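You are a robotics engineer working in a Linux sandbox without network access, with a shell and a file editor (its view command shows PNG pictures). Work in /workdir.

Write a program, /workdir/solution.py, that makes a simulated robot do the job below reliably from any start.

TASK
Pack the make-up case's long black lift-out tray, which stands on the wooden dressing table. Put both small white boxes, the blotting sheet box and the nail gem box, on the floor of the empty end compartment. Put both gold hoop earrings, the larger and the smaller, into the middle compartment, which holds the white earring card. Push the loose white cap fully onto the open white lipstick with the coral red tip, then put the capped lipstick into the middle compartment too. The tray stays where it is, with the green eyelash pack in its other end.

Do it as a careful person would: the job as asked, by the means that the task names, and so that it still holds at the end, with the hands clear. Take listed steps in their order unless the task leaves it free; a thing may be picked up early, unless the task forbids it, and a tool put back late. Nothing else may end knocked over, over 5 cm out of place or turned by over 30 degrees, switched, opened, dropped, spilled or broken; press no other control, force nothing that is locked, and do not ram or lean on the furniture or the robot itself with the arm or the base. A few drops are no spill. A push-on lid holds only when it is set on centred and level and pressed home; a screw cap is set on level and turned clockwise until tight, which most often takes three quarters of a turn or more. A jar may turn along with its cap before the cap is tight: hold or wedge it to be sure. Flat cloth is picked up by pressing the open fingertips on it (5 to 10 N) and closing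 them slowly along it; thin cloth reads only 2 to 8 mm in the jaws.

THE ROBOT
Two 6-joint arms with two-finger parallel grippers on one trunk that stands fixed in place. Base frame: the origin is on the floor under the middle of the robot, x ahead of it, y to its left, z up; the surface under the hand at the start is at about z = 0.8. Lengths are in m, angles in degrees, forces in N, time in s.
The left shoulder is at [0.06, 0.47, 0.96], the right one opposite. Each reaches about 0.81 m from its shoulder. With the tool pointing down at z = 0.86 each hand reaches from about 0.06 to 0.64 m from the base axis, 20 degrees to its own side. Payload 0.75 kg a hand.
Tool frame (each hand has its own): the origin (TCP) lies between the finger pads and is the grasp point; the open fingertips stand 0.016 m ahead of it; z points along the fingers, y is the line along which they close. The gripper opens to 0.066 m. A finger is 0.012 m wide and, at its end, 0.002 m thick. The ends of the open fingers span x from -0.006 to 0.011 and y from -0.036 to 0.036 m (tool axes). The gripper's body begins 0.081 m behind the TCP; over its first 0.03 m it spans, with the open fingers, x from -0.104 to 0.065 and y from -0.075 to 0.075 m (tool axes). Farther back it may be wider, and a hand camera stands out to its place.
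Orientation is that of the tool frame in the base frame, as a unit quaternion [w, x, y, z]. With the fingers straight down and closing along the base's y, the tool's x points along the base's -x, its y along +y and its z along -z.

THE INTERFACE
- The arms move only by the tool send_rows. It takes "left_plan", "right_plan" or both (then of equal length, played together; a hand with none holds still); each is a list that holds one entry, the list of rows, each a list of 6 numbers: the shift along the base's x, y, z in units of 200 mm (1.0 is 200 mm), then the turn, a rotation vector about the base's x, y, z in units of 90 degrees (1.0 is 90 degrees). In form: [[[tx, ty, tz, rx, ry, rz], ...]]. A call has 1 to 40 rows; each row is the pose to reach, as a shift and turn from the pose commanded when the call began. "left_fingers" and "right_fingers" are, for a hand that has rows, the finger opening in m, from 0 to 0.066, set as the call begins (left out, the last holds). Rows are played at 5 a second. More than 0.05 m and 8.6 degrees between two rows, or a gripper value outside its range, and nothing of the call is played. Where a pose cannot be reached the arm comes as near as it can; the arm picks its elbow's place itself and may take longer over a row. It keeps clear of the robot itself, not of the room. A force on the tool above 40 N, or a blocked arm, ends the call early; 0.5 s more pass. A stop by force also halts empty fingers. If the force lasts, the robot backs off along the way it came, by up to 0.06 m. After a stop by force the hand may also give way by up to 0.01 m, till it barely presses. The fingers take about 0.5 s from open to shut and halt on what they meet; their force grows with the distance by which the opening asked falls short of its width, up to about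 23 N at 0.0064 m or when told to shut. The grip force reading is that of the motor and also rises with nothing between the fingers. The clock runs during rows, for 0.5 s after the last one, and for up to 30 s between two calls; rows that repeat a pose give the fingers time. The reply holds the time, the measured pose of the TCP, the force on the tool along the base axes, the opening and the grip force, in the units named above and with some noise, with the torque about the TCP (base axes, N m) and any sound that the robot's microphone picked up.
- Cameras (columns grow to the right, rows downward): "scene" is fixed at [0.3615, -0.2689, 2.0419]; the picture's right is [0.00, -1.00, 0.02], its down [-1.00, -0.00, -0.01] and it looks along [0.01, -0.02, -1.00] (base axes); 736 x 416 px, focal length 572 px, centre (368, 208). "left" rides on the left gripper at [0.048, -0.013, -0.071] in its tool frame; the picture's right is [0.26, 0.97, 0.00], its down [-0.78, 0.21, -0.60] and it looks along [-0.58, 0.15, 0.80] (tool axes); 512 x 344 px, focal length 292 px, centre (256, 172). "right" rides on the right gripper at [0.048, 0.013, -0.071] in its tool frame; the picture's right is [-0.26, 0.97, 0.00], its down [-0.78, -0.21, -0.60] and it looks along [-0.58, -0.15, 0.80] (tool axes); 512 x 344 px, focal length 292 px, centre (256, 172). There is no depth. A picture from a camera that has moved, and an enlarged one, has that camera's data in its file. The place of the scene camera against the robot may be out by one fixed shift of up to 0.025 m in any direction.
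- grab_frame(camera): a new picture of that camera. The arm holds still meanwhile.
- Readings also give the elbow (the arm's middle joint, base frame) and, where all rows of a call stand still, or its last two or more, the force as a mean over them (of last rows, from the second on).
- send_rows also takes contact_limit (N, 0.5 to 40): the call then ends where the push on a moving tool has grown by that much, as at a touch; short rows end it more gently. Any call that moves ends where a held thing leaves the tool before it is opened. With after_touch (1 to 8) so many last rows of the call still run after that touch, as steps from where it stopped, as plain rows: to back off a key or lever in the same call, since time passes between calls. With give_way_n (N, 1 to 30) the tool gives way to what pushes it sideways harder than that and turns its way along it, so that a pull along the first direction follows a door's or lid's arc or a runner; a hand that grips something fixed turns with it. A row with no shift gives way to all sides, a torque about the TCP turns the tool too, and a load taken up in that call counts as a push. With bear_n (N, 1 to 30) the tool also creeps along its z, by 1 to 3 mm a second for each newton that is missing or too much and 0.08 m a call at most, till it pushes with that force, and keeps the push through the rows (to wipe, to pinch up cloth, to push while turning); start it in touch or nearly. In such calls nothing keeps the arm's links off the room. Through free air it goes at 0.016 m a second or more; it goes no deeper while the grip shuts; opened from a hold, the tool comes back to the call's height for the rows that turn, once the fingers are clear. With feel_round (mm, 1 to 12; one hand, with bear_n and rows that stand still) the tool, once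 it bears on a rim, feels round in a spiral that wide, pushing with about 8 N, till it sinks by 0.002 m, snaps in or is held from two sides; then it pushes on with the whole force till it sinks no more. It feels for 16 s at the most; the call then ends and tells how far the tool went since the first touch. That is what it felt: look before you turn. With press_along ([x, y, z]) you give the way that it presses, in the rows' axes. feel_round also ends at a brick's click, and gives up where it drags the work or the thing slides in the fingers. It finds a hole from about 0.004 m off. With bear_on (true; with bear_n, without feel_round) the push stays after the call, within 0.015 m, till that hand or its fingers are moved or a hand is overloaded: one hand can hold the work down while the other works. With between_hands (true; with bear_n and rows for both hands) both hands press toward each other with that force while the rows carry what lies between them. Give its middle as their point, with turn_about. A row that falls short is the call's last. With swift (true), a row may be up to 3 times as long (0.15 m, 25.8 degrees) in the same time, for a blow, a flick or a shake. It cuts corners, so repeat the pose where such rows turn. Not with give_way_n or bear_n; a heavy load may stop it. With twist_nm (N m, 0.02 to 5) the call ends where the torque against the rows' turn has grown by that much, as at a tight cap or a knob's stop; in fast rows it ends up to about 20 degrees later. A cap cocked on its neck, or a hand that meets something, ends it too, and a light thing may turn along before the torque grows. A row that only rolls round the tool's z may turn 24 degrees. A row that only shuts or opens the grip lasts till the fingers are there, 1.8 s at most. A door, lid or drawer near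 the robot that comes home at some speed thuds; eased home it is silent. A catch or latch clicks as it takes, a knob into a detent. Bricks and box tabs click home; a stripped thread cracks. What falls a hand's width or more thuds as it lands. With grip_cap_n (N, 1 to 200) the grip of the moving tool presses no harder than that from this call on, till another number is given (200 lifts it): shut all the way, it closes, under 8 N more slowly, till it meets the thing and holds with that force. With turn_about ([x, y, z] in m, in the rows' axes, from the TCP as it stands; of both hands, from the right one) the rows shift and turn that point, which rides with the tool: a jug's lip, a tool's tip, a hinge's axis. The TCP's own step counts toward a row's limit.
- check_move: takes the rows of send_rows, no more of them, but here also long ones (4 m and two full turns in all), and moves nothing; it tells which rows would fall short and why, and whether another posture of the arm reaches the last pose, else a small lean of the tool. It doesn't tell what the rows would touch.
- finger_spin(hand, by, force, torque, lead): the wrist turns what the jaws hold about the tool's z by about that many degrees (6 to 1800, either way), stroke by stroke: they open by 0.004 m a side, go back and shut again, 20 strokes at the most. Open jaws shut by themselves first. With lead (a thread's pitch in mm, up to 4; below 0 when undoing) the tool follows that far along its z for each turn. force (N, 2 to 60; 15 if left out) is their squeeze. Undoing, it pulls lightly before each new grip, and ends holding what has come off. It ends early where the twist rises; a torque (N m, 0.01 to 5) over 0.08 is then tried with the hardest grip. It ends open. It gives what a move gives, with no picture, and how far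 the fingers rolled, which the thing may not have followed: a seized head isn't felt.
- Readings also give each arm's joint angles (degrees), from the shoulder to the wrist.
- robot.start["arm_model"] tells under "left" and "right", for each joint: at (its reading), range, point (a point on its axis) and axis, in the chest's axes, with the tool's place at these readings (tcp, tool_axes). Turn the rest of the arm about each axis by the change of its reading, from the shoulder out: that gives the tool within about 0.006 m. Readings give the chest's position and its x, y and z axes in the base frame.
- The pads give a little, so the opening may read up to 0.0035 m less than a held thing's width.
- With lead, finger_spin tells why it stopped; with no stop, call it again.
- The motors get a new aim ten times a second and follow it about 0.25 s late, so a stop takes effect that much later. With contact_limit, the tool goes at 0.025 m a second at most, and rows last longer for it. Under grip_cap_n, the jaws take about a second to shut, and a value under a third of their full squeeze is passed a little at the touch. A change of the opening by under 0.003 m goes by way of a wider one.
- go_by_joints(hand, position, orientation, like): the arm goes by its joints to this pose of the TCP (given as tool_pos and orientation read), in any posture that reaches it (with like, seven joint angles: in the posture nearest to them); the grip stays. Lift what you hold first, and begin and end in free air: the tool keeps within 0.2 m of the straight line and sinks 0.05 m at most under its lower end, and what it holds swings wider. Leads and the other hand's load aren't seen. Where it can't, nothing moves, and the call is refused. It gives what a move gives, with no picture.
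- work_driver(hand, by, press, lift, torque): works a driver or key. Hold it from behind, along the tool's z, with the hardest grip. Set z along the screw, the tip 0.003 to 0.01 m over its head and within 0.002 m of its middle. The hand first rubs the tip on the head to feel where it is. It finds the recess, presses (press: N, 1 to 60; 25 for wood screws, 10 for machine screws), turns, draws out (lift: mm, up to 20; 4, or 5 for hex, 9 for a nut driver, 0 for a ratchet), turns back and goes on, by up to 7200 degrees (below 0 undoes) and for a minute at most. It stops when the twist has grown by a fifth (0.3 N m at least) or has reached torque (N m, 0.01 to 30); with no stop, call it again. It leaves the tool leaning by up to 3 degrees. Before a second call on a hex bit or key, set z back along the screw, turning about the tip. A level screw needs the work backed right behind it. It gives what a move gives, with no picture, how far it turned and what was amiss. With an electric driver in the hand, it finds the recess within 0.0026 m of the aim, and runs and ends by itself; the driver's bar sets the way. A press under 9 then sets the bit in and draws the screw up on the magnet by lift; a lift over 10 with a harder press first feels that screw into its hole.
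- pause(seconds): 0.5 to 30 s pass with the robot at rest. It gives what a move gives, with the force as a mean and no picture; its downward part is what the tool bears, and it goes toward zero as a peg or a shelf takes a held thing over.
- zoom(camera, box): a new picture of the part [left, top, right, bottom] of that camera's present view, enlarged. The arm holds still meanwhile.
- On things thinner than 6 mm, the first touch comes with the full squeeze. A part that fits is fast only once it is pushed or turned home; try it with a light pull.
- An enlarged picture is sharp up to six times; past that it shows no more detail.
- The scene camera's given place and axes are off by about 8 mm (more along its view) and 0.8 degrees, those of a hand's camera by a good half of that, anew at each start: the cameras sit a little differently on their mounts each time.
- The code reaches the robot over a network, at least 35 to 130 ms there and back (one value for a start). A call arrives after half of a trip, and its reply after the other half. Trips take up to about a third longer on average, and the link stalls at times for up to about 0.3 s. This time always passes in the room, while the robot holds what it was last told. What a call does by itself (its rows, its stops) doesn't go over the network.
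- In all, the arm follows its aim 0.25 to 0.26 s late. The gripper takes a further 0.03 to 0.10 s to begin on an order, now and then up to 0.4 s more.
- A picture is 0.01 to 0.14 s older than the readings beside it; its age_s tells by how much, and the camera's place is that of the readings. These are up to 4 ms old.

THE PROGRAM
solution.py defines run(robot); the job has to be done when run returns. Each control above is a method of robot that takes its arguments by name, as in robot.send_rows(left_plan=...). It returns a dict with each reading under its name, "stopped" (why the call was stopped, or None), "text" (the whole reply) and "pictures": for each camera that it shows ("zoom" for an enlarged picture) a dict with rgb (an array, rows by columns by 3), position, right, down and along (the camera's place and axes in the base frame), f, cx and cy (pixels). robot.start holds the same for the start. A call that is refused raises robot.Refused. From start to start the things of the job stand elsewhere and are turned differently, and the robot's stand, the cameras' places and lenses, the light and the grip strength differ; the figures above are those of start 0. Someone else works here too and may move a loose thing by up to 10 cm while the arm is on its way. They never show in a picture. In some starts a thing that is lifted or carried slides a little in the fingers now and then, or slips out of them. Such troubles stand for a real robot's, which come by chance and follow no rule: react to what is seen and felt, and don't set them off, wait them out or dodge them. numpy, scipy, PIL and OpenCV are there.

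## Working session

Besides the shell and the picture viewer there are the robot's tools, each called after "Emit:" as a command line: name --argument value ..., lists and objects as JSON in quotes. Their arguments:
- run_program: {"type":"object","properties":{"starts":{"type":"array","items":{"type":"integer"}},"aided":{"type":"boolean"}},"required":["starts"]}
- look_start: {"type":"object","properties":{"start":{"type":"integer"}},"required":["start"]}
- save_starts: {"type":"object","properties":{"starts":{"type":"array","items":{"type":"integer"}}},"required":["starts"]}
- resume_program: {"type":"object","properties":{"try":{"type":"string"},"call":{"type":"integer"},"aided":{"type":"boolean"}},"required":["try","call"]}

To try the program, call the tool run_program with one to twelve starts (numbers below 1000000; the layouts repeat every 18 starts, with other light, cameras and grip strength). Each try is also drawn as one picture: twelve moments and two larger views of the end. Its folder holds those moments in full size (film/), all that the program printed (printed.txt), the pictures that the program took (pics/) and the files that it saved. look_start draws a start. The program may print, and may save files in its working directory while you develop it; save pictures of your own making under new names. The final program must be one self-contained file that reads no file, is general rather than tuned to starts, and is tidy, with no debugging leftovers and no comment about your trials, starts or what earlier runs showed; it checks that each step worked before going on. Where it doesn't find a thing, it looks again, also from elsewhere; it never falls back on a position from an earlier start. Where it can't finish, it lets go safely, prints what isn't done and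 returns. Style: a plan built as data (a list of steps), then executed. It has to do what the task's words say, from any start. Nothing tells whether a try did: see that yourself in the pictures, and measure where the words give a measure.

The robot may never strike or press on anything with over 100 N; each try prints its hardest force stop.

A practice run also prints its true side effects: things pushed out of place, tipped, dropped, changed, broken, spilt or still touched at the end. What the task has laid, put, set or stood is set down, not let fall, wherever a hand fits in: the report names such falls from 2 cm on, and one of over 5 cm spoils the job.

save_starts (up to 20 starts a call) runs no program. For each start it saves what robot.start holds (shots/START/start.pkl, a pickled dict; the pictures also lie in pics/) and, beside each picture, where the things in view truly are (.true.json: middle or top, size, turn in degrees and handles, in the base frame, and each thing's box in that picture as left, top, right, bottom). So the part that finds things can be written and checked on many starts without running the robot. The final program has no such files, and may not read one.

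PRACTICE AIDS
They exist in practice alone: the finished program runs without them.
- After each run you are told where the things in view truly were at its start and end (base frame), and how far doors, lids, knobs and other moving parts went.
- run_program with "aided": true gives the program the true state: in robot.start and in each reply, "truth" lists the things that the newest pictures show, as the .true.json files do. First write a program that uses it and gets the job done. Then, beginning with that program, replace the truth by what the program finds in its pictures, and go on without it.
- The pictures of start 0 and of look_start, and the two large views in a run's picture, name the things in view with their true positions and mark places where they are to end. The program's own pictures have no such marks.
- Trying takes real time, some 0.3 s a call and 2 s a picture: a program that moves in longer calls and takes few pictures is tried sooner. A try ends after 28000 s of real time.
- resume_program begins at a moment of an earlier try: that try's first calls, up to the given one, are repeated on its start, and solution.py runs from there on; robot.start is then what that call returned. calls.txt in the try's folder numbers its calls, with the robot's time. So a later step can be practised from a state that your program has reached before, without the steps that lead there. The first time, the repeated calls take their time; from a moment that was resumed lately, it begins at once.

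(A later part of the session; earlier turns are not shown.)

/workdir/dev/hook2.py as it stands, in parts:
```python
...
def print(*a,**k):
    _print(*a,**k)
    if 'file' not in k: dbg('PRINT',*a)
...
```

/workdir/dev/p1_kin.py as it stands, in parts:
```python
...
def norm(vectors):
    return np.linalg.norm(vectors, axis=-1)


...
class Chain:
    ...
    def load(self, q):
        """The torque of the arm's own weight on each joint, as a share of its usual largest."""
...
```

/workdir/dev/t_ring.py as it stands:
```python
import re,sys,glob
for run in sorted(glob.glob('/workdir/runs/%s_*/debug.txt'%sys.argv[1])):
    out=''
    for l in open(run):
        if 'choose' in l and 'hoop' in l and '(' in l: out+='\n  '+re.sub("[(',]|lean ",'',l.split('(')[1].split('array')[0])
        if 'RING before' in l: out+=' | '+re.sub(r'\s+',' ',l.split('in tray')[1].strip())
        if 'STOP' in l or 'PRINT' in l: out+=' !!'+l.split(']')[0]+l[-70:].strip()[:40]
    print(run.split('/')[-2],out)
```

```bash
cd /workdir/dev; python t_ring.py 034; grep -n "STEP put the first hoop" -A48 ../runs/034_start32/debug.txt | cut -c1-190 | head -75
```

```text
034_start101 
  right -0  | [69. 56.2 53. ] tilt 2 tips [79.3 37.2 50.4] open 0.0037 inhand [ 4.7 7.4 -0.8]
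  right -5  | [-1.6 22.1 20. ] tilt 7 tips [8.3 2.9 4.3] open 0.003 inhand [ 5.7 7.6 -2.6]
  left -20  | [-53.4 60.4 53. ] tilt 0 tips [-86.9 48.6 53.3] open 0.0022 inhand [ 1.3 -6.7 -0.3]
  left -20  | [-0.5 22.4 5. ] tilt 0 tips [-16. 28.6 5.5] open 0.0025 inhand [ 7.8 12.7 14.6]
034_start22 
  right 15  | [-64.2 64.2 54. ] tilt 3 tips [-88.2 55.6 52.1] open 0.0033 inhand [ 6.2 -2.8 0.6]
  right -15  !![85 159are from after the stop); the commanded  !![85 159are from after the stop); the commanded 
  left 10  | [-63.1 58. 54. ] tilt 6 tips [-87.4 51.2 43.9] open 0.004 inhand [ 2.5 -3. -1.2]
  right -15  | [-15.6 24.5 17. ] tilt 4 tips [-29.3 1.5 4.3] open 0.0035 inhand [-3.1 1.4 -0.1]
  left 25  | [-64.9 53.1 52. ] tilt 3 tips [-36.9 40.4 53.1] open 0.0024 inhand [-6.4 -0.6 -2.2]
  right 15  | [ 8.2 21. 19. ] tilt 6 tips [26.8 -0.6 5.2] open 0.0024 inhand [-2.8 0.1 -2.5]
034_start26 
  left -30  | [-66. 54.8 54. ] tilt 2 tips [-40. 36.8 57.5] open 0.0026 inhand [ 6.2 0.4 -2.8]
  right 10  | [-14.4 21.7 22. ] tilt 14 tips [8.9 5.6 4.5] open 0.0041 inhand [-2.8 0.2 -4.5]
  right 10  !![131 224into the middle compartment: the second 
  right 10  | [56.9 59.1 53. ] tilt 1 tips [85.1 44.6 52.2] open 0.0026 inhand [ 0.6 -3.5 -0.9]
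  right 5  | [ 8.6 23.2 20. ] tilt 8 tips [20.8 -2.6 3.8] open 0.0019 inhand [-3.4 0.2 -2.9]
034_start30 
  right 15  !![74 143into the middle compartment: the first h
  right -10  | [69.1 58.6 53. ] tilt 1 tips [79.6 35.9 51.4] open 0.0043 inhand [-7.3 -3.3 0.7]
  right -5  | [-8.2 22.6 18. ] tilt 3 tips [6.7 3.2 4.6] open 0.0031 inhand [ 2.5 3.9 -0.5]
  left -25  | [-57.9 55.1 53. ] tilt 2 tips [-35.7 41.7 54.4] open 0.0024 inhand [ 0.6 -3. -1. ]
  right 5  | [16.9 21.9 18. ] tilt 5 tips [20.3 -2.5 4.8] open 0.0017 inhand [4.3 3.6 0.4]
034_start32 
  left 10  | [-59.4 54.5 53. ] tilt 2 tips [-79.2 37. 50.2] open 0.004 inhand [ 3.6 1.8 -1. ]
  left -10  !![88 160artment: the fingers met something on th
  left -15  | [-57.4 57.6 54. ] tilt 4 tips [-42.8 35.2 47.6] open 0.0033 inhand [-1.9 -1.5 -0.9]
  left -20  | [-10.1 23.9 23. ] tilt 13 tips [11.2 8.5 6. ] open 0.0036 inhand [-2.9 -2.2 -5. ]
  right -5  | [59.6 58.4 53. ] tilt 1 tips [78.4 37.5 52. ] open 0.0023 inhand [ 0.1 0.1 -0.3]
  right -5  | [10.8 23.1 22. ] tilt 7 tips [ 9.4 -3.3 7. ] open 0.003 inhand [-0.5 1.8 -1.3]
034_start35 
  left 30  !![74 145held thing left the tool; the commanded  !![74 145held thing left the tool; the commanded 
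  left 30  | [-59.4 60.6 54. ] tilt 7 tips [-32.2 46.5 50.8] open 0.0034 inhand [ 1.3 -2.4 2. ]
  right 10  | [-13.2 22.9 18. ] tilt 5 tips [4.8 1. 4.5] open 0.0031 inhand [-1.7 0.3 -0.9]
  right 15  | [56.6 57.4 53. ] tilt 1 tips [84.6 47.2 51.9] open 0.0024 inhand [-2.2 -1.1 0.6]
  right 10  | [ 9.8 25.1 18. ] tilt 5 tips [21.5 -1.2 4.8] open 0.0024 inhand [-2.8 -0.2 -0.9]
034_start39 
  left -0  | [ 56.6 -58.6 55. ] tilt 0 tips [ 73.6 -34. 52.2] open 0.004 inhand [ 2.1 -1.7 -1. ]
  left -0  | [ 8.7 26. 22. ] tilt 11 tips [-16.8 25. 4.5] open 0.0037 inhand [ 2.1 -2.7 -3.1]
  right -20  | [-57.6 -56.4 55. ] tilt 5 tips [-61.9 -85.2 52.8] open 0.0034 inhand [-3.5 0.8 -3. ]
  left -5  | [ 9.9 25.3 5. ] tilt 0 tips [14.9 15.5 3.6] open 0.0022 inhand [ 8.7 20.9 13.6]
034_start43 
  left 20  | [-60.7 -58.2 54. ] tilt 2 tips [-78.7 -37.6 54.7] open 0.0026 inhand [0.3 1.4 0.4]
  left 5  | [-13.7 24.2 19. ] tilt 5 tips [15.5 31.8 5.9] open 0.0026 inhand [ 0.1 -2. -1.1]
  left 10  | [ 58.4 -55.6 55. ] tilt 1 tips [ 83.4 -42. 53.3] open 0.0032 inhand [ 2.5 -0.3 -1.1]
  left 5  | [ 8.2 23.9 16. ] tilt 4 tips [19.2 -2.2 4.4] open 0.0029 inhand [-3.1 0.2 0.4]
89:[57 110] === STEP put the first hoop into the middle compartment
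90-[57 110] search first hoop
91-[60 116]   sightings first hoop left [('0.83/1.00', 526.0, 120.0, 798.0), ('0.47/0.61', 581.0, 240.0, 802.0)]
92-[60 116]   obs left first hoop OK 0.84/1.00 moved [-1.5  0.2 -0.1] at [524.8 120.3 800. ] err [-2.2 -4.7 -1.3] tyaw 92 yaw 0 ttilt 0 lean 0
93-[60 116]   in first hoop False [-167.9  157.4    0. ] 90.4
94-[60 116]   in first hoop False [-167.9  157.4    0. ] 90.4
95-[60 116]   in second hoop False [274.3 108.8   0. ] 90.4
96-[60 116]   choose first hoop ('left', 'lean 10', array([-33.44,  60.59,  48.47, -10.59,  70.64, -89.95]))
97-[60 116] pick_up first hoop 
98-[62 120]   obs left first hoop OK 0.94/0.97 moved [-0.6  0.1 -0. ] at [524.4 120.2 800. ] err [-2.6 -4.8 -1.3] tyaw 92 yaw 0 ttilt 0 lean 0
99-[63 122]     fingers 0.022 -> 0.0221 0.0 z 894.6
100-[65 123]   obs left first hoop OK 1.01/0.77 moved [-0.1  0.4 -0. ] at [524.2 120.7 800. ] err [-2.8 -4.3 -1.3] tyaw 92 yaw 0 ttilt 0 lean 0
101-[69 129]     lower [-0.   0.3  3.7] [-0.2  0.4  0.2] z 800.1 F [-11.9, 7.2, 6.8]
102-[70 130]     fingers 0 -> 0.004 33.1 z 800.0
103-[71 132]   hold first hoop 0.004 err [-0.6 -1.9 -2.3] tyaw 86 yaw 60 ttilt 1 tilt 1 vs 0
104-[71 132]   way [array([-168.7,   90. ,   95. ]), array([-59.5,  58. ,  95. ]), array([-59.5,  58. ,  51. ])]
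105-[74 137]     settle [ 0.5 -1.3 -0.1] [-0.6  0.2 -0.2] z 859.0 F [4.2, -4.0, 5.1]
106-[75 138]     lower [ 0.1  1.  -0.9] [ 0.3 -0.   0.1] z 850.2 F [-3.1, 3.8, 4.2]
107-[75 138]   hold first hoop 0.004 err [-1.3 -1.4 -2.3] tyaw 70 yaw 45 ttilt 2 tilt 2 vs 0
108-[75 138] let_go left
109-[75 138]    RING before in tray [-59.4  54.5  53. ] tilt 2 tips [-79.2  37.   50.2] open 0.004 inhand [ 3.6  1.8 -1. ]
110-[76 140]     fingers 0.014 -> 0.0139 0.0 z 850.1
111-[76 140]    RING fingers (0.014,) in tray [-59.4  54.5  52. ] tilt 3 tips [-79.2  36.9  50.1] open 0.0139 inhand [ 3.3  1.7 -0.2]
112-[78 144]     fingers 0.066 -> 0.066 0.0 z 944.8
113-[78 144]   choose first hoop ('left', 'lean -10', array([-51.5 ,  55.36,  50.31,  -6.82,  66.66,  41.17]))
114-[78 144] pick_up first hoop 
115-[80 150]   obs left first hoop OK 1.05/0.79 moved [-3.9  0.8 -0. ] at [421.3  11.5 851. ] err [-4.7 -3.5 -0.3] tyaw 70 yaw 45 ttilt 3 lean 0
116-[81 152]     fingers 0.016 -> 0.0158 0.0 z 936.4
117-[83 154]   obs left first hoop OK 1.02/0.81 moved [0.1 0.2 0.1] at [421.   11.5 851. ] err [-5.  -3.5 -0.3] tyaw 70 yaw 45 ttilt 3 lean 0
118-[88 160]     lower [ 0.2 -0.4  8.1] [-0.3 -0.1  0.1] z 848.3 F [-2.7, 2.6, 6.9]
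119-[88 160] TROUBLE in pick_up the fingers met something on the way down to the first hoop
120-[88 160] PRINT While trying to put the first hoop into the middle compartment: the fingers met something on the way down to the first hoop.
121-[88 160] recover
122-[90 163]     fingers 0.066 -> 0.066 0.1 z 895.0
123:[90 163] === STEP put the first hoop into the middle compartment
124-[90 163] search first hoop
125-[92 165]   sightings first hoop left []
126-[95 170]   sightings first hoop right [('0.94/0.44', 462.0, 20.0, 804.0)]
127-[98 177]   sightings first hoop left [('0.09/0.44', 480.0, -45.0, 801.0)]
128-[98 177] search_tumbled first hoop
129-[106 193]   obs right first hoop OK 1.11/1.00 moved [ 1.2 -0.4  0.3] at [421.9  12.  850.5] err [-4.2 -3.  -0.8] tyaw 70 yaw 106 ttilt 3 lean 3
130-[106 193]   obs left first hoop OK 0.97/0.91 moved [-0.7  0.5  0.7] at [421.7  11.4 851.2] err [-4.3 -3.6 -0.1] tyaw 70 yaw 106 ttilt 3 lean 3
131-[106 193]   obs left first hoop OK 0.93/0.97 moved [ 0.  -0.2 -0.5] at [421.9  11.5 850.8] err [-4.1 -3.5 -0.5] tyaw 70 yaw 106 ttilt 3 lean 3
132-[106 193]   in first hoop False [-58.5  55.5  50.8] -163.9
133-[106 193]   in first hoop False [-58.5  55.5  50.8] -163.9
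134-[106 193]   in second hoop False [274.5 108.2   0. ] 90.4
135-[106 193]   choose first hoop ('left', 'lean -15', array([-56.15,  52.85,  54.11,   6.  ,  56.1 , -14.34]))
136-[106 193] pick_up first hoop 
137-[108 204]   obs left first hoop OK 1.05/0.51 moved [-0.3  0.1 -0.1] at [422.   11.3 850.7] err [-4.  -3.7 -0.6] tyaw 70 yaw 106 ttilt 3 lean 3
138-[109 205]     fingers 0.022 -> 0.0221 0.0 z 945.8
139-[111 207]   obs left first hoop OK 0.97/0.88 moved [-0.1 -0.  -0.3] at [422.1  11.1 850.5] err [-3.9 -3.8 -0.8] tyaw 70 yaw 106 ttilt 3 lean 3
140-[114 211]     lower [-0.1 -0.2  0.8] [-0.1 -0.1 -0.1] z 847.7 F [4.2, -3.8, 5.4]
141-[115 212]     fingers 0 -> 0.0033 32.9 z 846.1
142-[116 214]   hold first hoop 0.0033 err [-5.3 -1.4 -2.1] tyaw 64 yaw -45 ttilt 6 tilt 6 vs 3
143-[116 214]   way [array([-58.6,  75. ,  95. ]), array([-59.5,  90. ,  95. ]), array([-59.5,  58. ,  51. ])]
144-[120 220]     settle [-0.6  0.6 -1.6] [-0.1  0.4  0.5] z 853.7 F [-14.9, 16.8, -0.6]
145-[121 222]     lower [0.1 0.  0.3] [ 0. -0. -0.] z 847.6 F [0.0, 0.8, 4.0]
146-[121 222]   hold first hoop 0.0033 err [-4.2 -0.5 -2. ] tyaw 48 yaw -60 ttilt 4 tilt 4 vs 0
147-[121 222] let_go left
148-[121 222]    RING before in tray [-57.4  57.6  54. ] tilt 4 tips [-42.8  35.2  47.6] open 0.0033 inhand [-1.9 -1.5 -0.9]
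149-[122 223]     fingers 0.014 -> 0.0142 0.0 z 847.5
150-[122 223]    RING fingers (0.014,) in tray [-57.4  57.6  52. ] tilt 4 tips [-42.7  35.6  47.5] open 0.0142 inhand [-1.1 -1.7  1. ]
151-[124 227]     fingers 0.066 -> 0.0657 0.0 z 943.6
152-[124 227]   choose first hoop ('left', 'lean -20', array([-57.94,  58.39,  46.34,  15.28,  61.11, -48.18]))
153-[124 227] pick_up first hoop 
154-[126 230]   obs left first hoop OK 0.95/0.47 moved [ 4.9  0.7 -0.1] at [428.    8.5 851. ] err [-1.  -4.5 -0.3] tyaw 48 yaw -61 ttilt 4 lean 0
155-[127 232]     fingers 0.016 -> 0.0158 0.0 z 936.2
156-[129 233]   obs left first hoop OK 0.62/0.92 moved [-0.4 -0.6 -0.2] at [427.2   8.5 851. ] err [-1.8 -4.5 -0.3] tyaw 48 yaw -61 ttilt 4 lean 0
157-[133 239]     lower [ 0.9 -0.2  1.1] [-0.2 -0.1  0.1] z 841.8 F [3.3, -5.3, 5.6]
158-[134 240]     fingers 0 -> 0.0036 33.1 z 841.1
159-[135 242]   hold first hoop 0.0036 err [-5.4 -2.2 -6.9] tyaw 42 yaw -16 ttilt 13 tilt 13 vs 0
160-[135 242] put_in_tray first hoop  
161-[136 244]   hold first hoop 0.0036 err [-4.7 -1.2 -6.9] tyaw 13 yaw -45 ttilt 12 tilt 12 vs 0
162-[137 246]     settle [-0.1  1.1 -1.3] [ 0.1 -0.2  0.1] z 865.8 F [1.8, -2.5, 5.4]
163-[142 252]     lower [ 0.8  0.4 -0.1] [ 0.1 -0.   0. ] z 806.0 F [1.0, -2.9, 5.7]
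```

```bash
cd /workdir/runs; ls -d */debug.txt | sed 's/_start.*//' | uniq -c | tail -8; for r in 034_start101 034_start30 032_start101; do echo $r; grep -E "obs .* (tray|earring card)" $r/debug.txt | cut -c1-150 | awk '{print}' | grep -E "tray" | head -24; grep "earring card" $r/debug.txt | tail -1 | cut -c1-150; done
```

```text
     12 018
      8 019
      6 020
     10 028
      2 029
     10 030
      1 032
      8 034
034_start101
[9 8]   obs scene tray OK 0.98/1.00 moved [ 3.1 -0.4  8.1] at [379.1 -26.1 800. ] err [-5.9  8.9 -0.8] tyaw -102 yaw -101 ttilt 0 lean 0
[26 36]   obs left tray OK 0.82/0.51 moved [22.  12.6  0. ] at [387.9 -49.4 800. ] err [  2.9 -14.4  -0.8] tyaw -102 yaw -101 ttilt 0 lean 0
[26 36]   obs left tray OK 0.93/0.36 moved [-1.1 -0.2  0. ] at [387.5 -48.7 800. ] err [  2.5 -13.7  -0.8] tyaw -102 yaw -101 ttilt 0 lean 0
[26 36]   obs left tray NO 0.40/0.22 moved [0. 0. 0.] at [387.5 -48.7 800. ] err [  2.5 -13.7  -0.8] tyaw -102 yaw -101 ttilt 0 lean 0
[26 36]   obs left tray OK 0.78/0.70 moved [-2.8  0.1 -0. ] at [387.  -46.6 800. ] err [  2.  -11.6  -0.8] tyaw -102 yaw -101 ttilt 0 lean 0
[26 36]   obs left tray OK 0.77/0.76 moved [-0.7 -0.   0. ] at [386.8 -46.1 800. ] err [  1.8 -11.1  -0.8] tyaw -102 yaw -101 ttilt 0 lean 0
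[26 36]   obs left tray OK 0.88/0.51 moved [0. 0. 0.] at [386.8 -46.2 800. ] err [  1.8 -11.2  -0.8] tyaw -102 yaw -101 ttilt 0 lean 0
[26 36]   obs left tray NO 0.09/0.30 moved [-0. -0.  0.] at [386.8 -46.2 800. ] err [  1.8 -11.2  -0.8] tyaw -102 yaw -101 ttilt 0 lean 0
[26 36]   obs left tray NO 0.31/0.32 moved [0. 0. 0.] at [386.8 -46.2 800. ] err [  1.8 -11.2  -0.8] tyaw -102 yaw -101 ttilt 0 lean 0
[43 64]   obs right tray OK 0.98/0.70 moved [-4.1 -0.2 -0. ] at [379.4 -49.1 800. ] err [ -5.6 -14.1  -0.8] tyaw -102 yaw -102 ttilt 0 lean 0
[43 64]   obs right tray OK 1.00/0.47 moved [-1.1  0.3 -0. ] at [379.4 -47.9 800. ] err [ -5.6 -12.9  -0.8] tyaw -102 yaw -102 ttilt 0 lean 0
[43 64]   obs right tray NO 0.94/0.32 moved [ 0. -0.  0.] at [379.4 -47.9 800. ] err [ -5.6 -12.9  -0.8] tyaw -102 yaw -102 ttilt 0 lean 0
[43 64]   obs right tray NO 1.00/0.32 moved [-0.  0.  0.] at [379.4 -47.9 800. ] err [ -5.6 -12.9  -0.8] tyaw -102 yaw -102 ttilt 0 lean 0
[43 64]   obs right tray OK 1.00/0.46 moved [-1.7  0.  -0. ] at [380.  -46.3 800. ] err [ -5.  -11.3  -0.8] tyaw -102 yaw -102 ttilt 0 lean 0
[43 64]   obs right tray OK 0.99/0.42 moved [-0.5 -0.   0. ] at [380.2 -45.8 800. ] err [ -4.8 -10.8  -0.8] tyaw -102 yaw -102 ttilt 0 lean 0
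[43 64]   obs right tray OK 1.00/0.41 moved [-0.9  0.1  0.1] at [380.3 -45.1 800. ] err [ -4.7 -10.1  -0.8] tyaw -102 yaw -102 ttilt 0 lean 0
[43 64]   obs right tray OK 1.00/0.45 moved [-0.7  0.1  0.1] at [380.3 -44.7 800. ] err [-4.7 -9.7 -0.8] tyaw -102 yaw -102 ttilt 0 lean 0
[43 64]   obs right earring card OK 1.00/0.99 moved [ 0.1 -0.1 -0. ] at [408.9 -40.9 803. ] err [-3.1  0.1  0.5] tyaw -88 yaw 92 ttilt 0 lean 0
034_start30
[9 8]   obs scene tray OK 1.00/1.00 moved [-2.9  0.4  8.5] at [379.7 -76.3 800. ] err [12.7 11.7 -0.8] tyaw -94 yaw -94 ttilt 0 lean 0
[29 47]   obs left tray OK 0.90/0.55 moved [ 28.1 -39.3  -0.1] at [345.9 -98.  800. ] err [-21.1 -10.   -0.8] tyaw -94 yaw -94 ttilt 0 lean 0
[29 47]   obs left tray NO 0.92/0.20 moved [0. 0. 0.] at [345.9 -98.  800. ] err [-21.1 -10.   -0.8] tyaw -94 yaw -94 ttilt 0 lean 0
[29 47]   obs left tray NO 0.91/0.31 moved [-0.  0.  0.] at [345.9 -98.  800. ] err [-21.1 -10.   -0.8] tyaw -94 yaw -94 ttilt 0 lean 0
[29 47]   obs left tray NO 1.00/0.16 moved [0. 0. 0.] at [345.9 -98.  800. ] err [-21.1 -10.   -0.8] tyaw -94 yaw -94 ttilt 0 lean 0
[29 47]   obs left tray OK 0.92/0.47 moved [-0.5 -0.  -0.1] at [346.2 -98.  800. ] err [-20.8 -10.   -0.8] tyaw -94 yaw -94 ttilt 0 lean 0
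[29 47]   obs left tray NO 0.89/0.27 moved [-0. -0. -0.] at [346.2 -98.  800. ] err [-20.8 -10.   -0.8] tyaw -94 yaw -94 ttilt 0 lean 0
[29 47]   obs left tray NO 0.73/0.29 moved [0. 0. 0.] at [346.2 -98.  800. ] err [-20.8 -10.   -0.8] tyaw -94 yaw -94 ttilt 0 lean 0
[29 47]   obs left tray OK 0.97/0.35 moved [ 3.  -0.5  0.1] at [ 347.3 -100.7  800. ] err [-19.7 -12.7  -0.8] tyaw -94 yaw -94 ttilt 0 lean 0
[29 47]   obs left tray NO 0.67/0.35 moved [ 0. -0. -0.] at [ 347.3 -100.7  800. ] err [-19.7 -12.7  -0.8] tyaw -94 yaw -94 ttilt 0 lean 0
[48 84]   obs right tray OK 0.97/0.78 moved [-0.6  0.   0. ] at [366.7 -87.2 800. ] err [-0.3  0.8 -0.8] tyaw -94 yaw -93 ttilt 0 lean 0
[48 84]   obs right tray OK 0.89/0.54 moved [-0.7  0.1 -0.2] at [367.4 -85.9 800. ] err [ 0.4  2.1 -0.8] tyaw -94 yaw -93 ttilt 0 lean 0
[48 84]   obs right tray OK 0.96/0.55 moved [ 0.2 -0.5  0.1] at [367.2 -86.  800. ] err [ 0.2  2.  -0.8] tyaw -94 yaw -93 ttilt 0 lean 0
[48 84]   obs right tray OK 0.98/0.63 moved [ 0.8 -0.1 -0. ] at [367.2 -86.8 800. ] err [ 0.2  1.2 -0.8] tyaw -94 yaw -93 ttilt 0 lean 0
[48 84]   obs right tray OK 1.00/0.42 moved [-0.2  0.1  0.1] at [367.3 -86.6 800. ] err [ 0.3  1.4 -0.8] tyaw -94 yaw -93 ttilt 0 lean 0
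[48 84]   obs right tray OK 0.99/0.41 moved [0.5 0.  0.1] at [367.5 -87.  800. ] err [ 0.5  1.  -0.8] tyaw -94 yaw -93 ttilt 0 lean 0
[48 84]   obs right tray OK 0.99/0.44 moved [0.4 0.1 0.1] at [367.7 -87.2 800. ] err [ 0.7  0.8 -0.8] tyaw -94 yaw -93 ttilt 0 lean 0
[48 84]   obs right tray NO 0.93/0.26 moved [0. 0. 0.] at [367.7 -87.2 800. ] err [ 0.7  0.8 -0.8] tyaw -94 yaw -93 ttilt 0 lean 0
[48 84]   obs right earring card OK 1.00/1.00 moved [ 0.4 -0.6  0. ] at [394.6 -86.1 803. ] err [-0.4  3.9  0.5] tyaw -80 yaw 101 ttilt 0 lean 0
032_start101
[9 8]   obs scene tray OK 0.99/1.00 moved [ 3.1 -0.4  8.3] at [379.8 -25.9 800. ] err [-5.2  9.1 -0.8] tyaw -102 yaw -101 ttilt 0 lean 0
[26 38]   obs left tray OK 0.82/0.51 moved [18.2 14.2  0. ] at [389. -47. 800.] err [  4.  -12.   -0.8] tyaw -102 yaw -101 ttilt 0 lean 0
[26 38]   obs left tray OK 0.95/0.40 moved [-0.  -0.1  0. ] at [388.9 -47.1 800. ] err [  3.9 -12.1  -0.8] tyaw -102 yaw -101 ttilt 0 lean 0
[26 38]   obs left tray NO 0.65/0.18 moved [ 0. -0.  0.] at [388.9 -47.1 800. ] err [  3.9 -12.1  -0.8] tyaw -102 yaw -101 ttilt 0 lean 0
[26 38]   obs left tray OK 0.97/0.44 moved [-7.9  0.  -0.1] at [388.7 -40.  800. ] err [ 3.7 -5.  -0.8] tyaw -102 yaw -101 ttilt 0 lean 0
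[26 38]   obs left tray NO 0.98/0.33 moved [-0.  0.  0.] at [388.7 -40.  800. ] err [ 3.7 -5.  -0.8] tyaw -102 yaw -101 ttilt 0 lean 0
[26 38]   obs left tray OK 0.99/0.52 moved [-4.1  0.1 -0. ] at [388.5 -37.  800. ] err [ 3.5 -2.  -0.8] tyaw -102 yaw -101 ttilt 0 lean 0
[26 38]   obs left tray OK 1.00/0.62 moved [-2.1 -0.   0. ] at [388.6 -35.1 800. ] err [ 3.6 -0.1 -0.8] tyaw -102 yaw -101 ttilt 0 lean 0
[26 38]   obs left tray OK 0.99/0.43 moved [-1.1  0.   0. ] at [388.7 -34.  800. ] err [ 3.7  1.  -0.8] tyaw -102 yaw -101 ttilt 0 lean 0
[45 70]   obs right tray OK 1.00/0.56 moved [-1.4  0.1 -0. ] at [380.4 -39.5 800. ] err [-4.6 -4.5 -0.8] tyaw -102 yaw -101 ttilt 0 lean 0
[45 70]   obs right tray OK 1.00/0.53 moved [-0.2  0.   0.1] at [380.3 -39.4 800. ] err [-4.7 -4.4 -0.8] tyaw -102 yaw -101 ttilt 0 lean 0
[45 70]   obs right tray OK 1.00/0.50 moved [ 0.4 -0.1  0. ] at [380.2 -39.6 800. ] err [-4.8 -4.6 -0.8] tyaw -102 yaw -101 ttilt 0 lean 0
[45 70]   obs right tray NO 1.00/0.30 moved [ 0. -0.  0.] at [380.2 -39.6 800. ] err [-4.8 -4.6 -0.8] tyaw -102 yaw -101 ttilt 0 lean 0
[45 70]   obs right tray OK 1.00/0.41 moved [-0.3  0.   0. ] at [380.2 -39.3 800. ] err [-4.8 -4.3 -0.8] tyaw -102 yaw -101 ttilt 0 lean 0
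[45 70]   obs right tray OK 1.00/0.40 moved [-0.3 -0.   0. ] at [380.3 -39.  800. ] err [-4.7 -4.  -0.8] tyaw -102 yaw -101 ttilt 0 lean 0
[45 70]   obs right tray OK 1.00/0.41 moved [-0.2 -0.   0.1] at [380.2 -39.  800. ] err [-4.8 -4.  -0.8] tyaw -102 yaw -101 ttilt 0 lean 0
[45 70]   obs right tray OK 1.00/0.35 moved [-0.4 -0.   0. ] at [380.1 -38.8 800. ] err [-4.9 -3.8 -0.8] tyaw -102 yaw -101 ttilt 0 lean 0
[69 124]   obs left tray OK 0.93/0.46 moved [-3.1  0.7 -0.1] at [381.6 -36.3 800. ] err [-3.4 -1.3 -0.8] tyaw -102 yaw -101 ttilt 0 lean 0
[98 160]   obs left tray OK 1.00/0.76 moved [-0.2  0.   0. ] at [381.7 -36.6 800. ] err [-3.3 -1.6 -0.8] tyaw -102 yaw -102 ttilt 0 lean 0
[45 70]   obs right earring card OK 0.99/0.99 moved [ 0.   0.  -0.1] at [407.5 -40.1 803. ] err [-4.5  0.9  0.5] tyaw -88 yaw 93 ttilt 0 lean 0
```

```bash
cd /workdir/dev; python t_ring.py 030 | cut -c1-150; python t_ring.py 032 | cut -c1-150; grep -B12 -A3 "STOP" ../runs/034_start22/debug.txt | cut -c1-220 | head -40
```

```text
030_start22 
  left 25  | [-76.3 58.7 53. ] tilt 1 tips [-75.1 30.2 54.3] open 0.0024 | [-76.4 57.8 52. ] tilt 4 tips [-74.8 30.2 42.9] open 0.0088 | [ 7.6 24.1 17
  right 0  | [-62.1 58.7 53. ] tilt 3 tips [-40.7 35.7 49.9] open 0.0024 | [-62.1 58.7 53. ] tilt 4 tips [-40. 35.8 41.4] open 0.009 | [-16.6 24.7 19.
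030_start29  !![65 116box into the end compartment: the first 
  left 20  | [-66.4 55.9 54. ] tilt 1 tips [-89.1 39.3 53.8] open 0.0024 | [-66.4 55.9 52. ] tilt 4 tips [-90.2 41.4 43.9] open 0.0072 | [11.3 19.6 15
  right 0  | [62. 61.5 53. ] tilt 0 tips [84.9 45. 50.6] open 0.0024 | [62. 61.5 53. ] tilt 4 tips [85.1 43.3 39.3] open 0.0087 | [12.9 22. 5. ] tilt 
030_start33 
  right 0  | [57. 61.7 57. ] tilt 1 tips [82.8 44.7 57.3] open 0.0024 | [58.2 61. 53. ] tilt 4 tips [83.6 45.5 44.6] open 0.0088 | [10.7 25.9 15. ] ti
  left 25  | [-63.4 59.8 54. ] tilt 1 tips [-88.1 54.9 54.4] open 0.0024 | [-62.4 60. 53. ] tilt 4 tips [-89.2 56.1 44.3] open 0.0088 | [-13.4 23.7 18
030_start34 
  right 0  !![210 304are from after the stop); the commanded  | [-67.4 -59.5 53. ] tilt 3 tips [-87.6 -36.7 51.2] open 0.0037 | [-67.4 -59.5 53. ] til
  left 5  !![247 357held thing left the tool; the commanded  !![247 357held thing left the tool; the commanded 
  left 5  !![279 423held thing left the tool; the commanded  !![279 423held thing left the tool; the commanded 
  left 0  | [ 63.7 -58.4 55. ] tilt 1 tips [ 82.7 -39.9 53.1] open 0.0027 | [ 63.7 -58.4 53. ] tilt 4 tips [ 80.9 -39.4 42.6] open 0.0075 | [13.1 21.9
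030_start36 
  right 0  !![133 215held thing left the tool; the commanded  !![133 215held thing left the tool; the commanded 
  right 0  | [-62.6 -56.3 54. ] tilt 0 tips [-83.9 -35. 52. ] open 0.0031 | [-63.5 -55.2 52. ] tilt 3 tips [-86.4 -36.5 39.4] open 0.0085 | [13.1 21.9
  right 5  | [ 59.9 -56.9 54. ] tilt 0 tips [ 84.4 -44.5 52.2] open 0.0024 | [ 60.9 -57. 52. ] tilt 4 tips [ 86.2 -43.4 41.1] open 0.0088 | [13.1 21.9
030_start39 
  left 0  | [ 66.9 -57.9 54. ] tilt 0 tips [ 82. -32.9 52.1] open 0.0037 | [ 66. -58.1 52. ] tilt 4 tips [ 81. -34.7 42.5] open 0.0077 | [-8.8 25.6 12
  right 25  | [-57.8 -51.4 56. ] tilt 2 tips [-86.1 -53.8 58.4] open 0.0022 | [-74.7 -34.2 43. ] tilt 33 tips [-87.5 -54.6 46.1] open 0.0084 !![225 34
  left 25  !![255 405held thing left the tool; the commanded  !![255 405held thing left the tool; the commanded 
  left 15  | [-62.5 -56.9 54. ] tilt 1 tips [-32.5 -47.9 49.9] open 0.004 | [-62.2 -57.9 53. ] tilt 4 tips [-32. -50. 38.5] open 0.0077 | [-10.8 25.1 
030_start40 
  left 25  | [-69.4 57.6 53. ] tilt 5 tips [-94. 48. 54.3] open 0.0022 | [-70.6 56.8 52. ] tilt 4 tips [-97.3 48.6 41. ] open 0.0086 | [ 7.7 18.1 20. 
  right 0  | [-62. 59.6 53. ] tilt 1 tips [-42. 35.7 51.4] open 0.0024 | [-62. 59.6 53. ] tilt 4 tips [-40.8 35.4 40.5] open 0.0088 | [-14.8 23.4 19. 
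030_start43 
  left 25  | [-50.9 -57.2 56. ] tilt 6 tips [-42.5 -29.9 54.1] open 0.0032 | [-51.9 -57.2 52. ] tilt 4 tips [-43.3 -31.1 43.9] open 0.0081 | [-10.6 22
  left 5  | [ 50.1 -58.8 54. ] tilt 0 tips [ 35.9 -33.7 53.2] open 0.0032 | [ 50.1 -57.8 53. ] tilt 4 tips [ 36.6 -32.9 41.4] open 0.0087 | [-10.7 22.
030_start46 
  left 10  | [-50.8 57.4 53. ] tilt 0 tips [-38. 32.8 51.6] open 0.0023 | [-50.5 56.5 52. ] tilt 4 tips [-37. 34.3 41.1] open 0.0087 | [-11.8 24.5 22.
  right 0  !![197 302held thing left the tool; the commanded  !![197 302held thing left the tool; the commanded 
  right 0  | [64.3 61.6 53. ] tilt 3 tips [85.6 43.8 49.5] open 0.0029 | [64.3 61.6 53. ] tilt 4 tips [83.9 44.2 37.6] open 0.0081 | [12.6 24.5 19. ] 
030_start50 
  left 10  | [-70. 59. 53.] tilt 1 tips [-81.4 33.9 52.6] open 0.0041 | [-70. 59. 52.] tilt 4 tips [-81.6 33.3 43. ] open 0.0083 | [-14. 24. 16.] tilt
  right 5  | [58.9 58.1 55. ] tilt 1 tips [80.9 38. 52.9] open 0.0036 | [58.9 57.1 52. ] tilt 4 tips [80.1 37.2 38.4] open 0.0071 | [11. 26. 20.] tilt
032_start101 
  right 0  | [61.7 56. 54. ] tilt 0 tips [84.8 41.7 51.3] open 0.0037 | [60.7 55.8 52. ] tilt 3 tips [84.1 43.2 39.6] open 0.0075 | [-9.9 22.4 18. ] t
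  left 20  !![182 275into the middle compartment: the second  !![198 301he middle compartment: no hand can take  !![210 321he middle compartment: no h
[76 138]   hold first hoop 0.0035 err [ 3.   2.1 -1.8] tyaw -171 yaw -0 ttilt 1 tilt 1 vs 0
[76 138]   way [array([210.,  30.,  95.]), array([-59.5,  58. ,  95. ]), array([-59.5,  58. ,  51. ])]
[80 149]     settle [ 0.1 -1.8  1.7] [ 0.1 -0.1  0.1] z 861.2 F [17.7, 31.0, 1.0]
[81 151]     lower [1.  0.6 0.6] [-0.  -0.1 -0.1] z 852.1 F [-10.8, -18.2, 1.8]
[81 151]   hold first hoop 0.0033 err [-9.6 -0.3 -1.7] tyaw 33 yaw -157 ttilt 3 tilt 3 vs 0
[81 151] let_go right
[81 151]    RING before in tray [-64.2  64.2  54. ] tilt 3 tips [-88.2  55.6  52.1] open 0.0033 inhand [ 6.2 -2.8  0.6]
[82 152]     fingers 0.014 -> 0.0143 0.1 z 851.7
[82 152]    RING fingers (0.014,) in tray [-63.2  64.1  53. ] tilt 4 tips [-88.5  55.8  51.7] open 0.0143 inhand [ 5.4 -1.6  1. ]
[84 157]     fingers 0.066 -> 0.0658 0.0 z 943.5
[84 157]   choose first hoop ('right', 'lean -15', array([58.58, 59.18, 43.77, -5.73, 63.04, 22.07]))
[84 157] pick_up first hoop 
[85 159] STOP stopped in row 4 (right hand): the force on the tool passed its limit at 40 N (the readings are from after the stop); the commanded pose is now the measured one
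[85 159] TROUBLE in pick_up stopped in row 4 (right hand): the force on the tool passed its limit at 40 N (the readings are from after the stop); the commanded pose is now the measured one
[85 159] PRINT While trying to put the first hoop into the middle compartment: stopped in row 4 (right hand): the force on the tool passed its limit at 40 N (the readings are from after the stop); the commanded pose is n
[85 159] recover
```

```bash
cd /workdir/runs; for d in 02[0-9]_* 03*; do c=$(grep -c "passed its limit" $d/printed.txt 2>/dev/null); [ "$c" != "0" ] && echo $d $c $(grep "passed its limit" $d/printed.txt | cut -c1-90); done; ls -d 02[0-9]_* 03* | wc -l; cd ../dev; cat > t_force.py <<'E'
import pickle,glob,numpy as np
rows=[]
for f in sorted(glob.glob('/workdir/runs/03[024]_*/log.pkl')+glob.glob('/workdir/runs/028_*/log.pkl')):
    L=pickle.load(open(f,'rb'))
    for n,k,r in L:
        if n=='send_rows':
            for s in('left','right'):
                if s+'_plan' in k: rows.append((r[s+'_joint angles'][3],np.linalg.norm(r[s+'_contact_force']),bool(r['stopped'] and 'limit' in r['stopped'])))
a=np.array(rows)
for lo in range(15,75,5):
    m=(a[:,0]>=lo)&(a[:,0]<lo+5)
    if m.any(): print(lo,m.sum(),np.percentile(a[m,1],[50,90,100]).round(),a[m,2].sum())
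E
python t_force.py
```

```text
034_start22 1 While trying to put the first hoop into the middle compartment: stopped in row 4 (right ha
54
20 2 [22. 26. 27.] 0.0
30 16 [32. 36. 37.] 1.0
35 40 [31. 34. 35.] 0.0
40 148 [27. 33. 37.] 0.0
45 314 [16. 30. 36.] 0.0
50 389 [11. 28. 36.] 0.0
55 470 [10. 26. 31.] 0.0
60 398 [10. 26. 30.] 0.0
65 375 [11. 24. 29.] 0.0
70 341 [ 9. 22. 26.] 0.0
```

```bash
cd /workdir/runs; grep -h "STOP" 02[0-9]_*/debug.txt 03*/debug.txt | grep -v "held thing" | cut -c1-200; grep -B8 -A6 "STOP" 030_start34/debug.txt | cut -c1-200 | head -22
```

```text
[80 139] STOP stopped in row 1 (right hand): the force on the tool passed its limit at 40 N (the readings are from after the stop); the commanded pose is now the measured one
[210 304] STOP stopped in row 1 (right hand): the force on the tool passed its limit at 40 N (the readings are from after the stop); the commanded pose is now the measured one
[85 159] STOP stopped in row 4 (right hand): the force on the tool passed its limit at 40 N (the readings are from after the stop); the commanded pose is now the measured one
[199 290]   in first hoop False [-252.1  -68.8    0. ] -90.4
[199 290]   in second hoop False [ 270.2 -183.2    0. ] -90.4
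[199 290]   choose first hoop ('right', 'lean 0', array([ 23.68,  21.47, 118.27,  -0.  ,  40.26,  23.68]))
[199 290] pick_up first hoop 
[201 294]   obs right first hoop OK 0.95/0.90 moved [0.2 0.  0. ] at [ 338.  -318.9  800. ] err [-7.  -0.9 -1.3] tyaw -78 yaw 0 ttilt 0 lean 0
[202 295]     fingers 0.022 -> 0.0221 0.1 z 895.2
[204 297]   obs right first hoop OK 1.15/0.83 moved [-0. -0.  0.] at [ 338. -319.  800.] err [-7.  -1.  -1.3] tyaw -78 yaw 0 ttilt 0 lean 0
[209 303]     lower [ 1.3 -0.3  3.8] [-0.3 -0.3 -0.2] z 799.8 F [0.5, -0.8, 19.0]
[210 304] STOP stopped in row 1 (right hand): the force on the tool passed its limit at 40 N (the readings are from after the stop); the commanded pose is now the measured one
[210 304]     fingers 0 -> 0.0037 0.1 z 800.0
[211 306]   hold first hoop 0.0037 err [-7.3 -1.3  1.5] tyaw -75 yaw -0 ttilt 4 tilt 4 vs 1
[211 306]   way [array([-210.,  -90.,   95.]), array([-67.5, -90. ,  95. ]), array([-67.5, -58. ,  41. ])]
[215 312]     settle [ 0.  -1.5 -0.9] [ 0.2 -0.1  0.1] z 859.1 F [10.6, 14.6, -2.4]
[216 314]     lower [-0.6 -0.9 -0.8] [-0.2 -0.1 -0.1] z 851.2 F [1.4, 0.2, 6.6]
[216 314]   hold first hoop 0.0037 err [-7.  -1.4 -1.2] tyaw -124 yaw -50 ttilt 3 tilt 3 vs 0
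--
[236 343]   in second hoop False [ 270.5 -183.9    0. ] -90.4
[236 343]   choose second hoop ('left', 'lean 5', array([-30.93,  42.4 ,  82.2 ,   0.11,  50.4 ,  -0.99]))
[236 343] pick_up second hoop 
[238 346]   obs left second hoop OK 1.12/0.66 moved [ 0.7 -0.1 -0. ] at [449.7 204.3 800. ] err [-2.3 -4.7 -1.3] tyaw 162 yaw -0 ttilt 0 lean 0
[239 348]     fingers 0.022 -> 0.0218 0.0 z 896.0
[241 349]   obs left second hoop OK 1.06/0.77 moved [ 0.1  0.  -0. ] at [449.8 204.4 800. ] err [-2.2 -4.6 -1.3] tyaw 162 yaw -0 ttilt 0 lean 0
```

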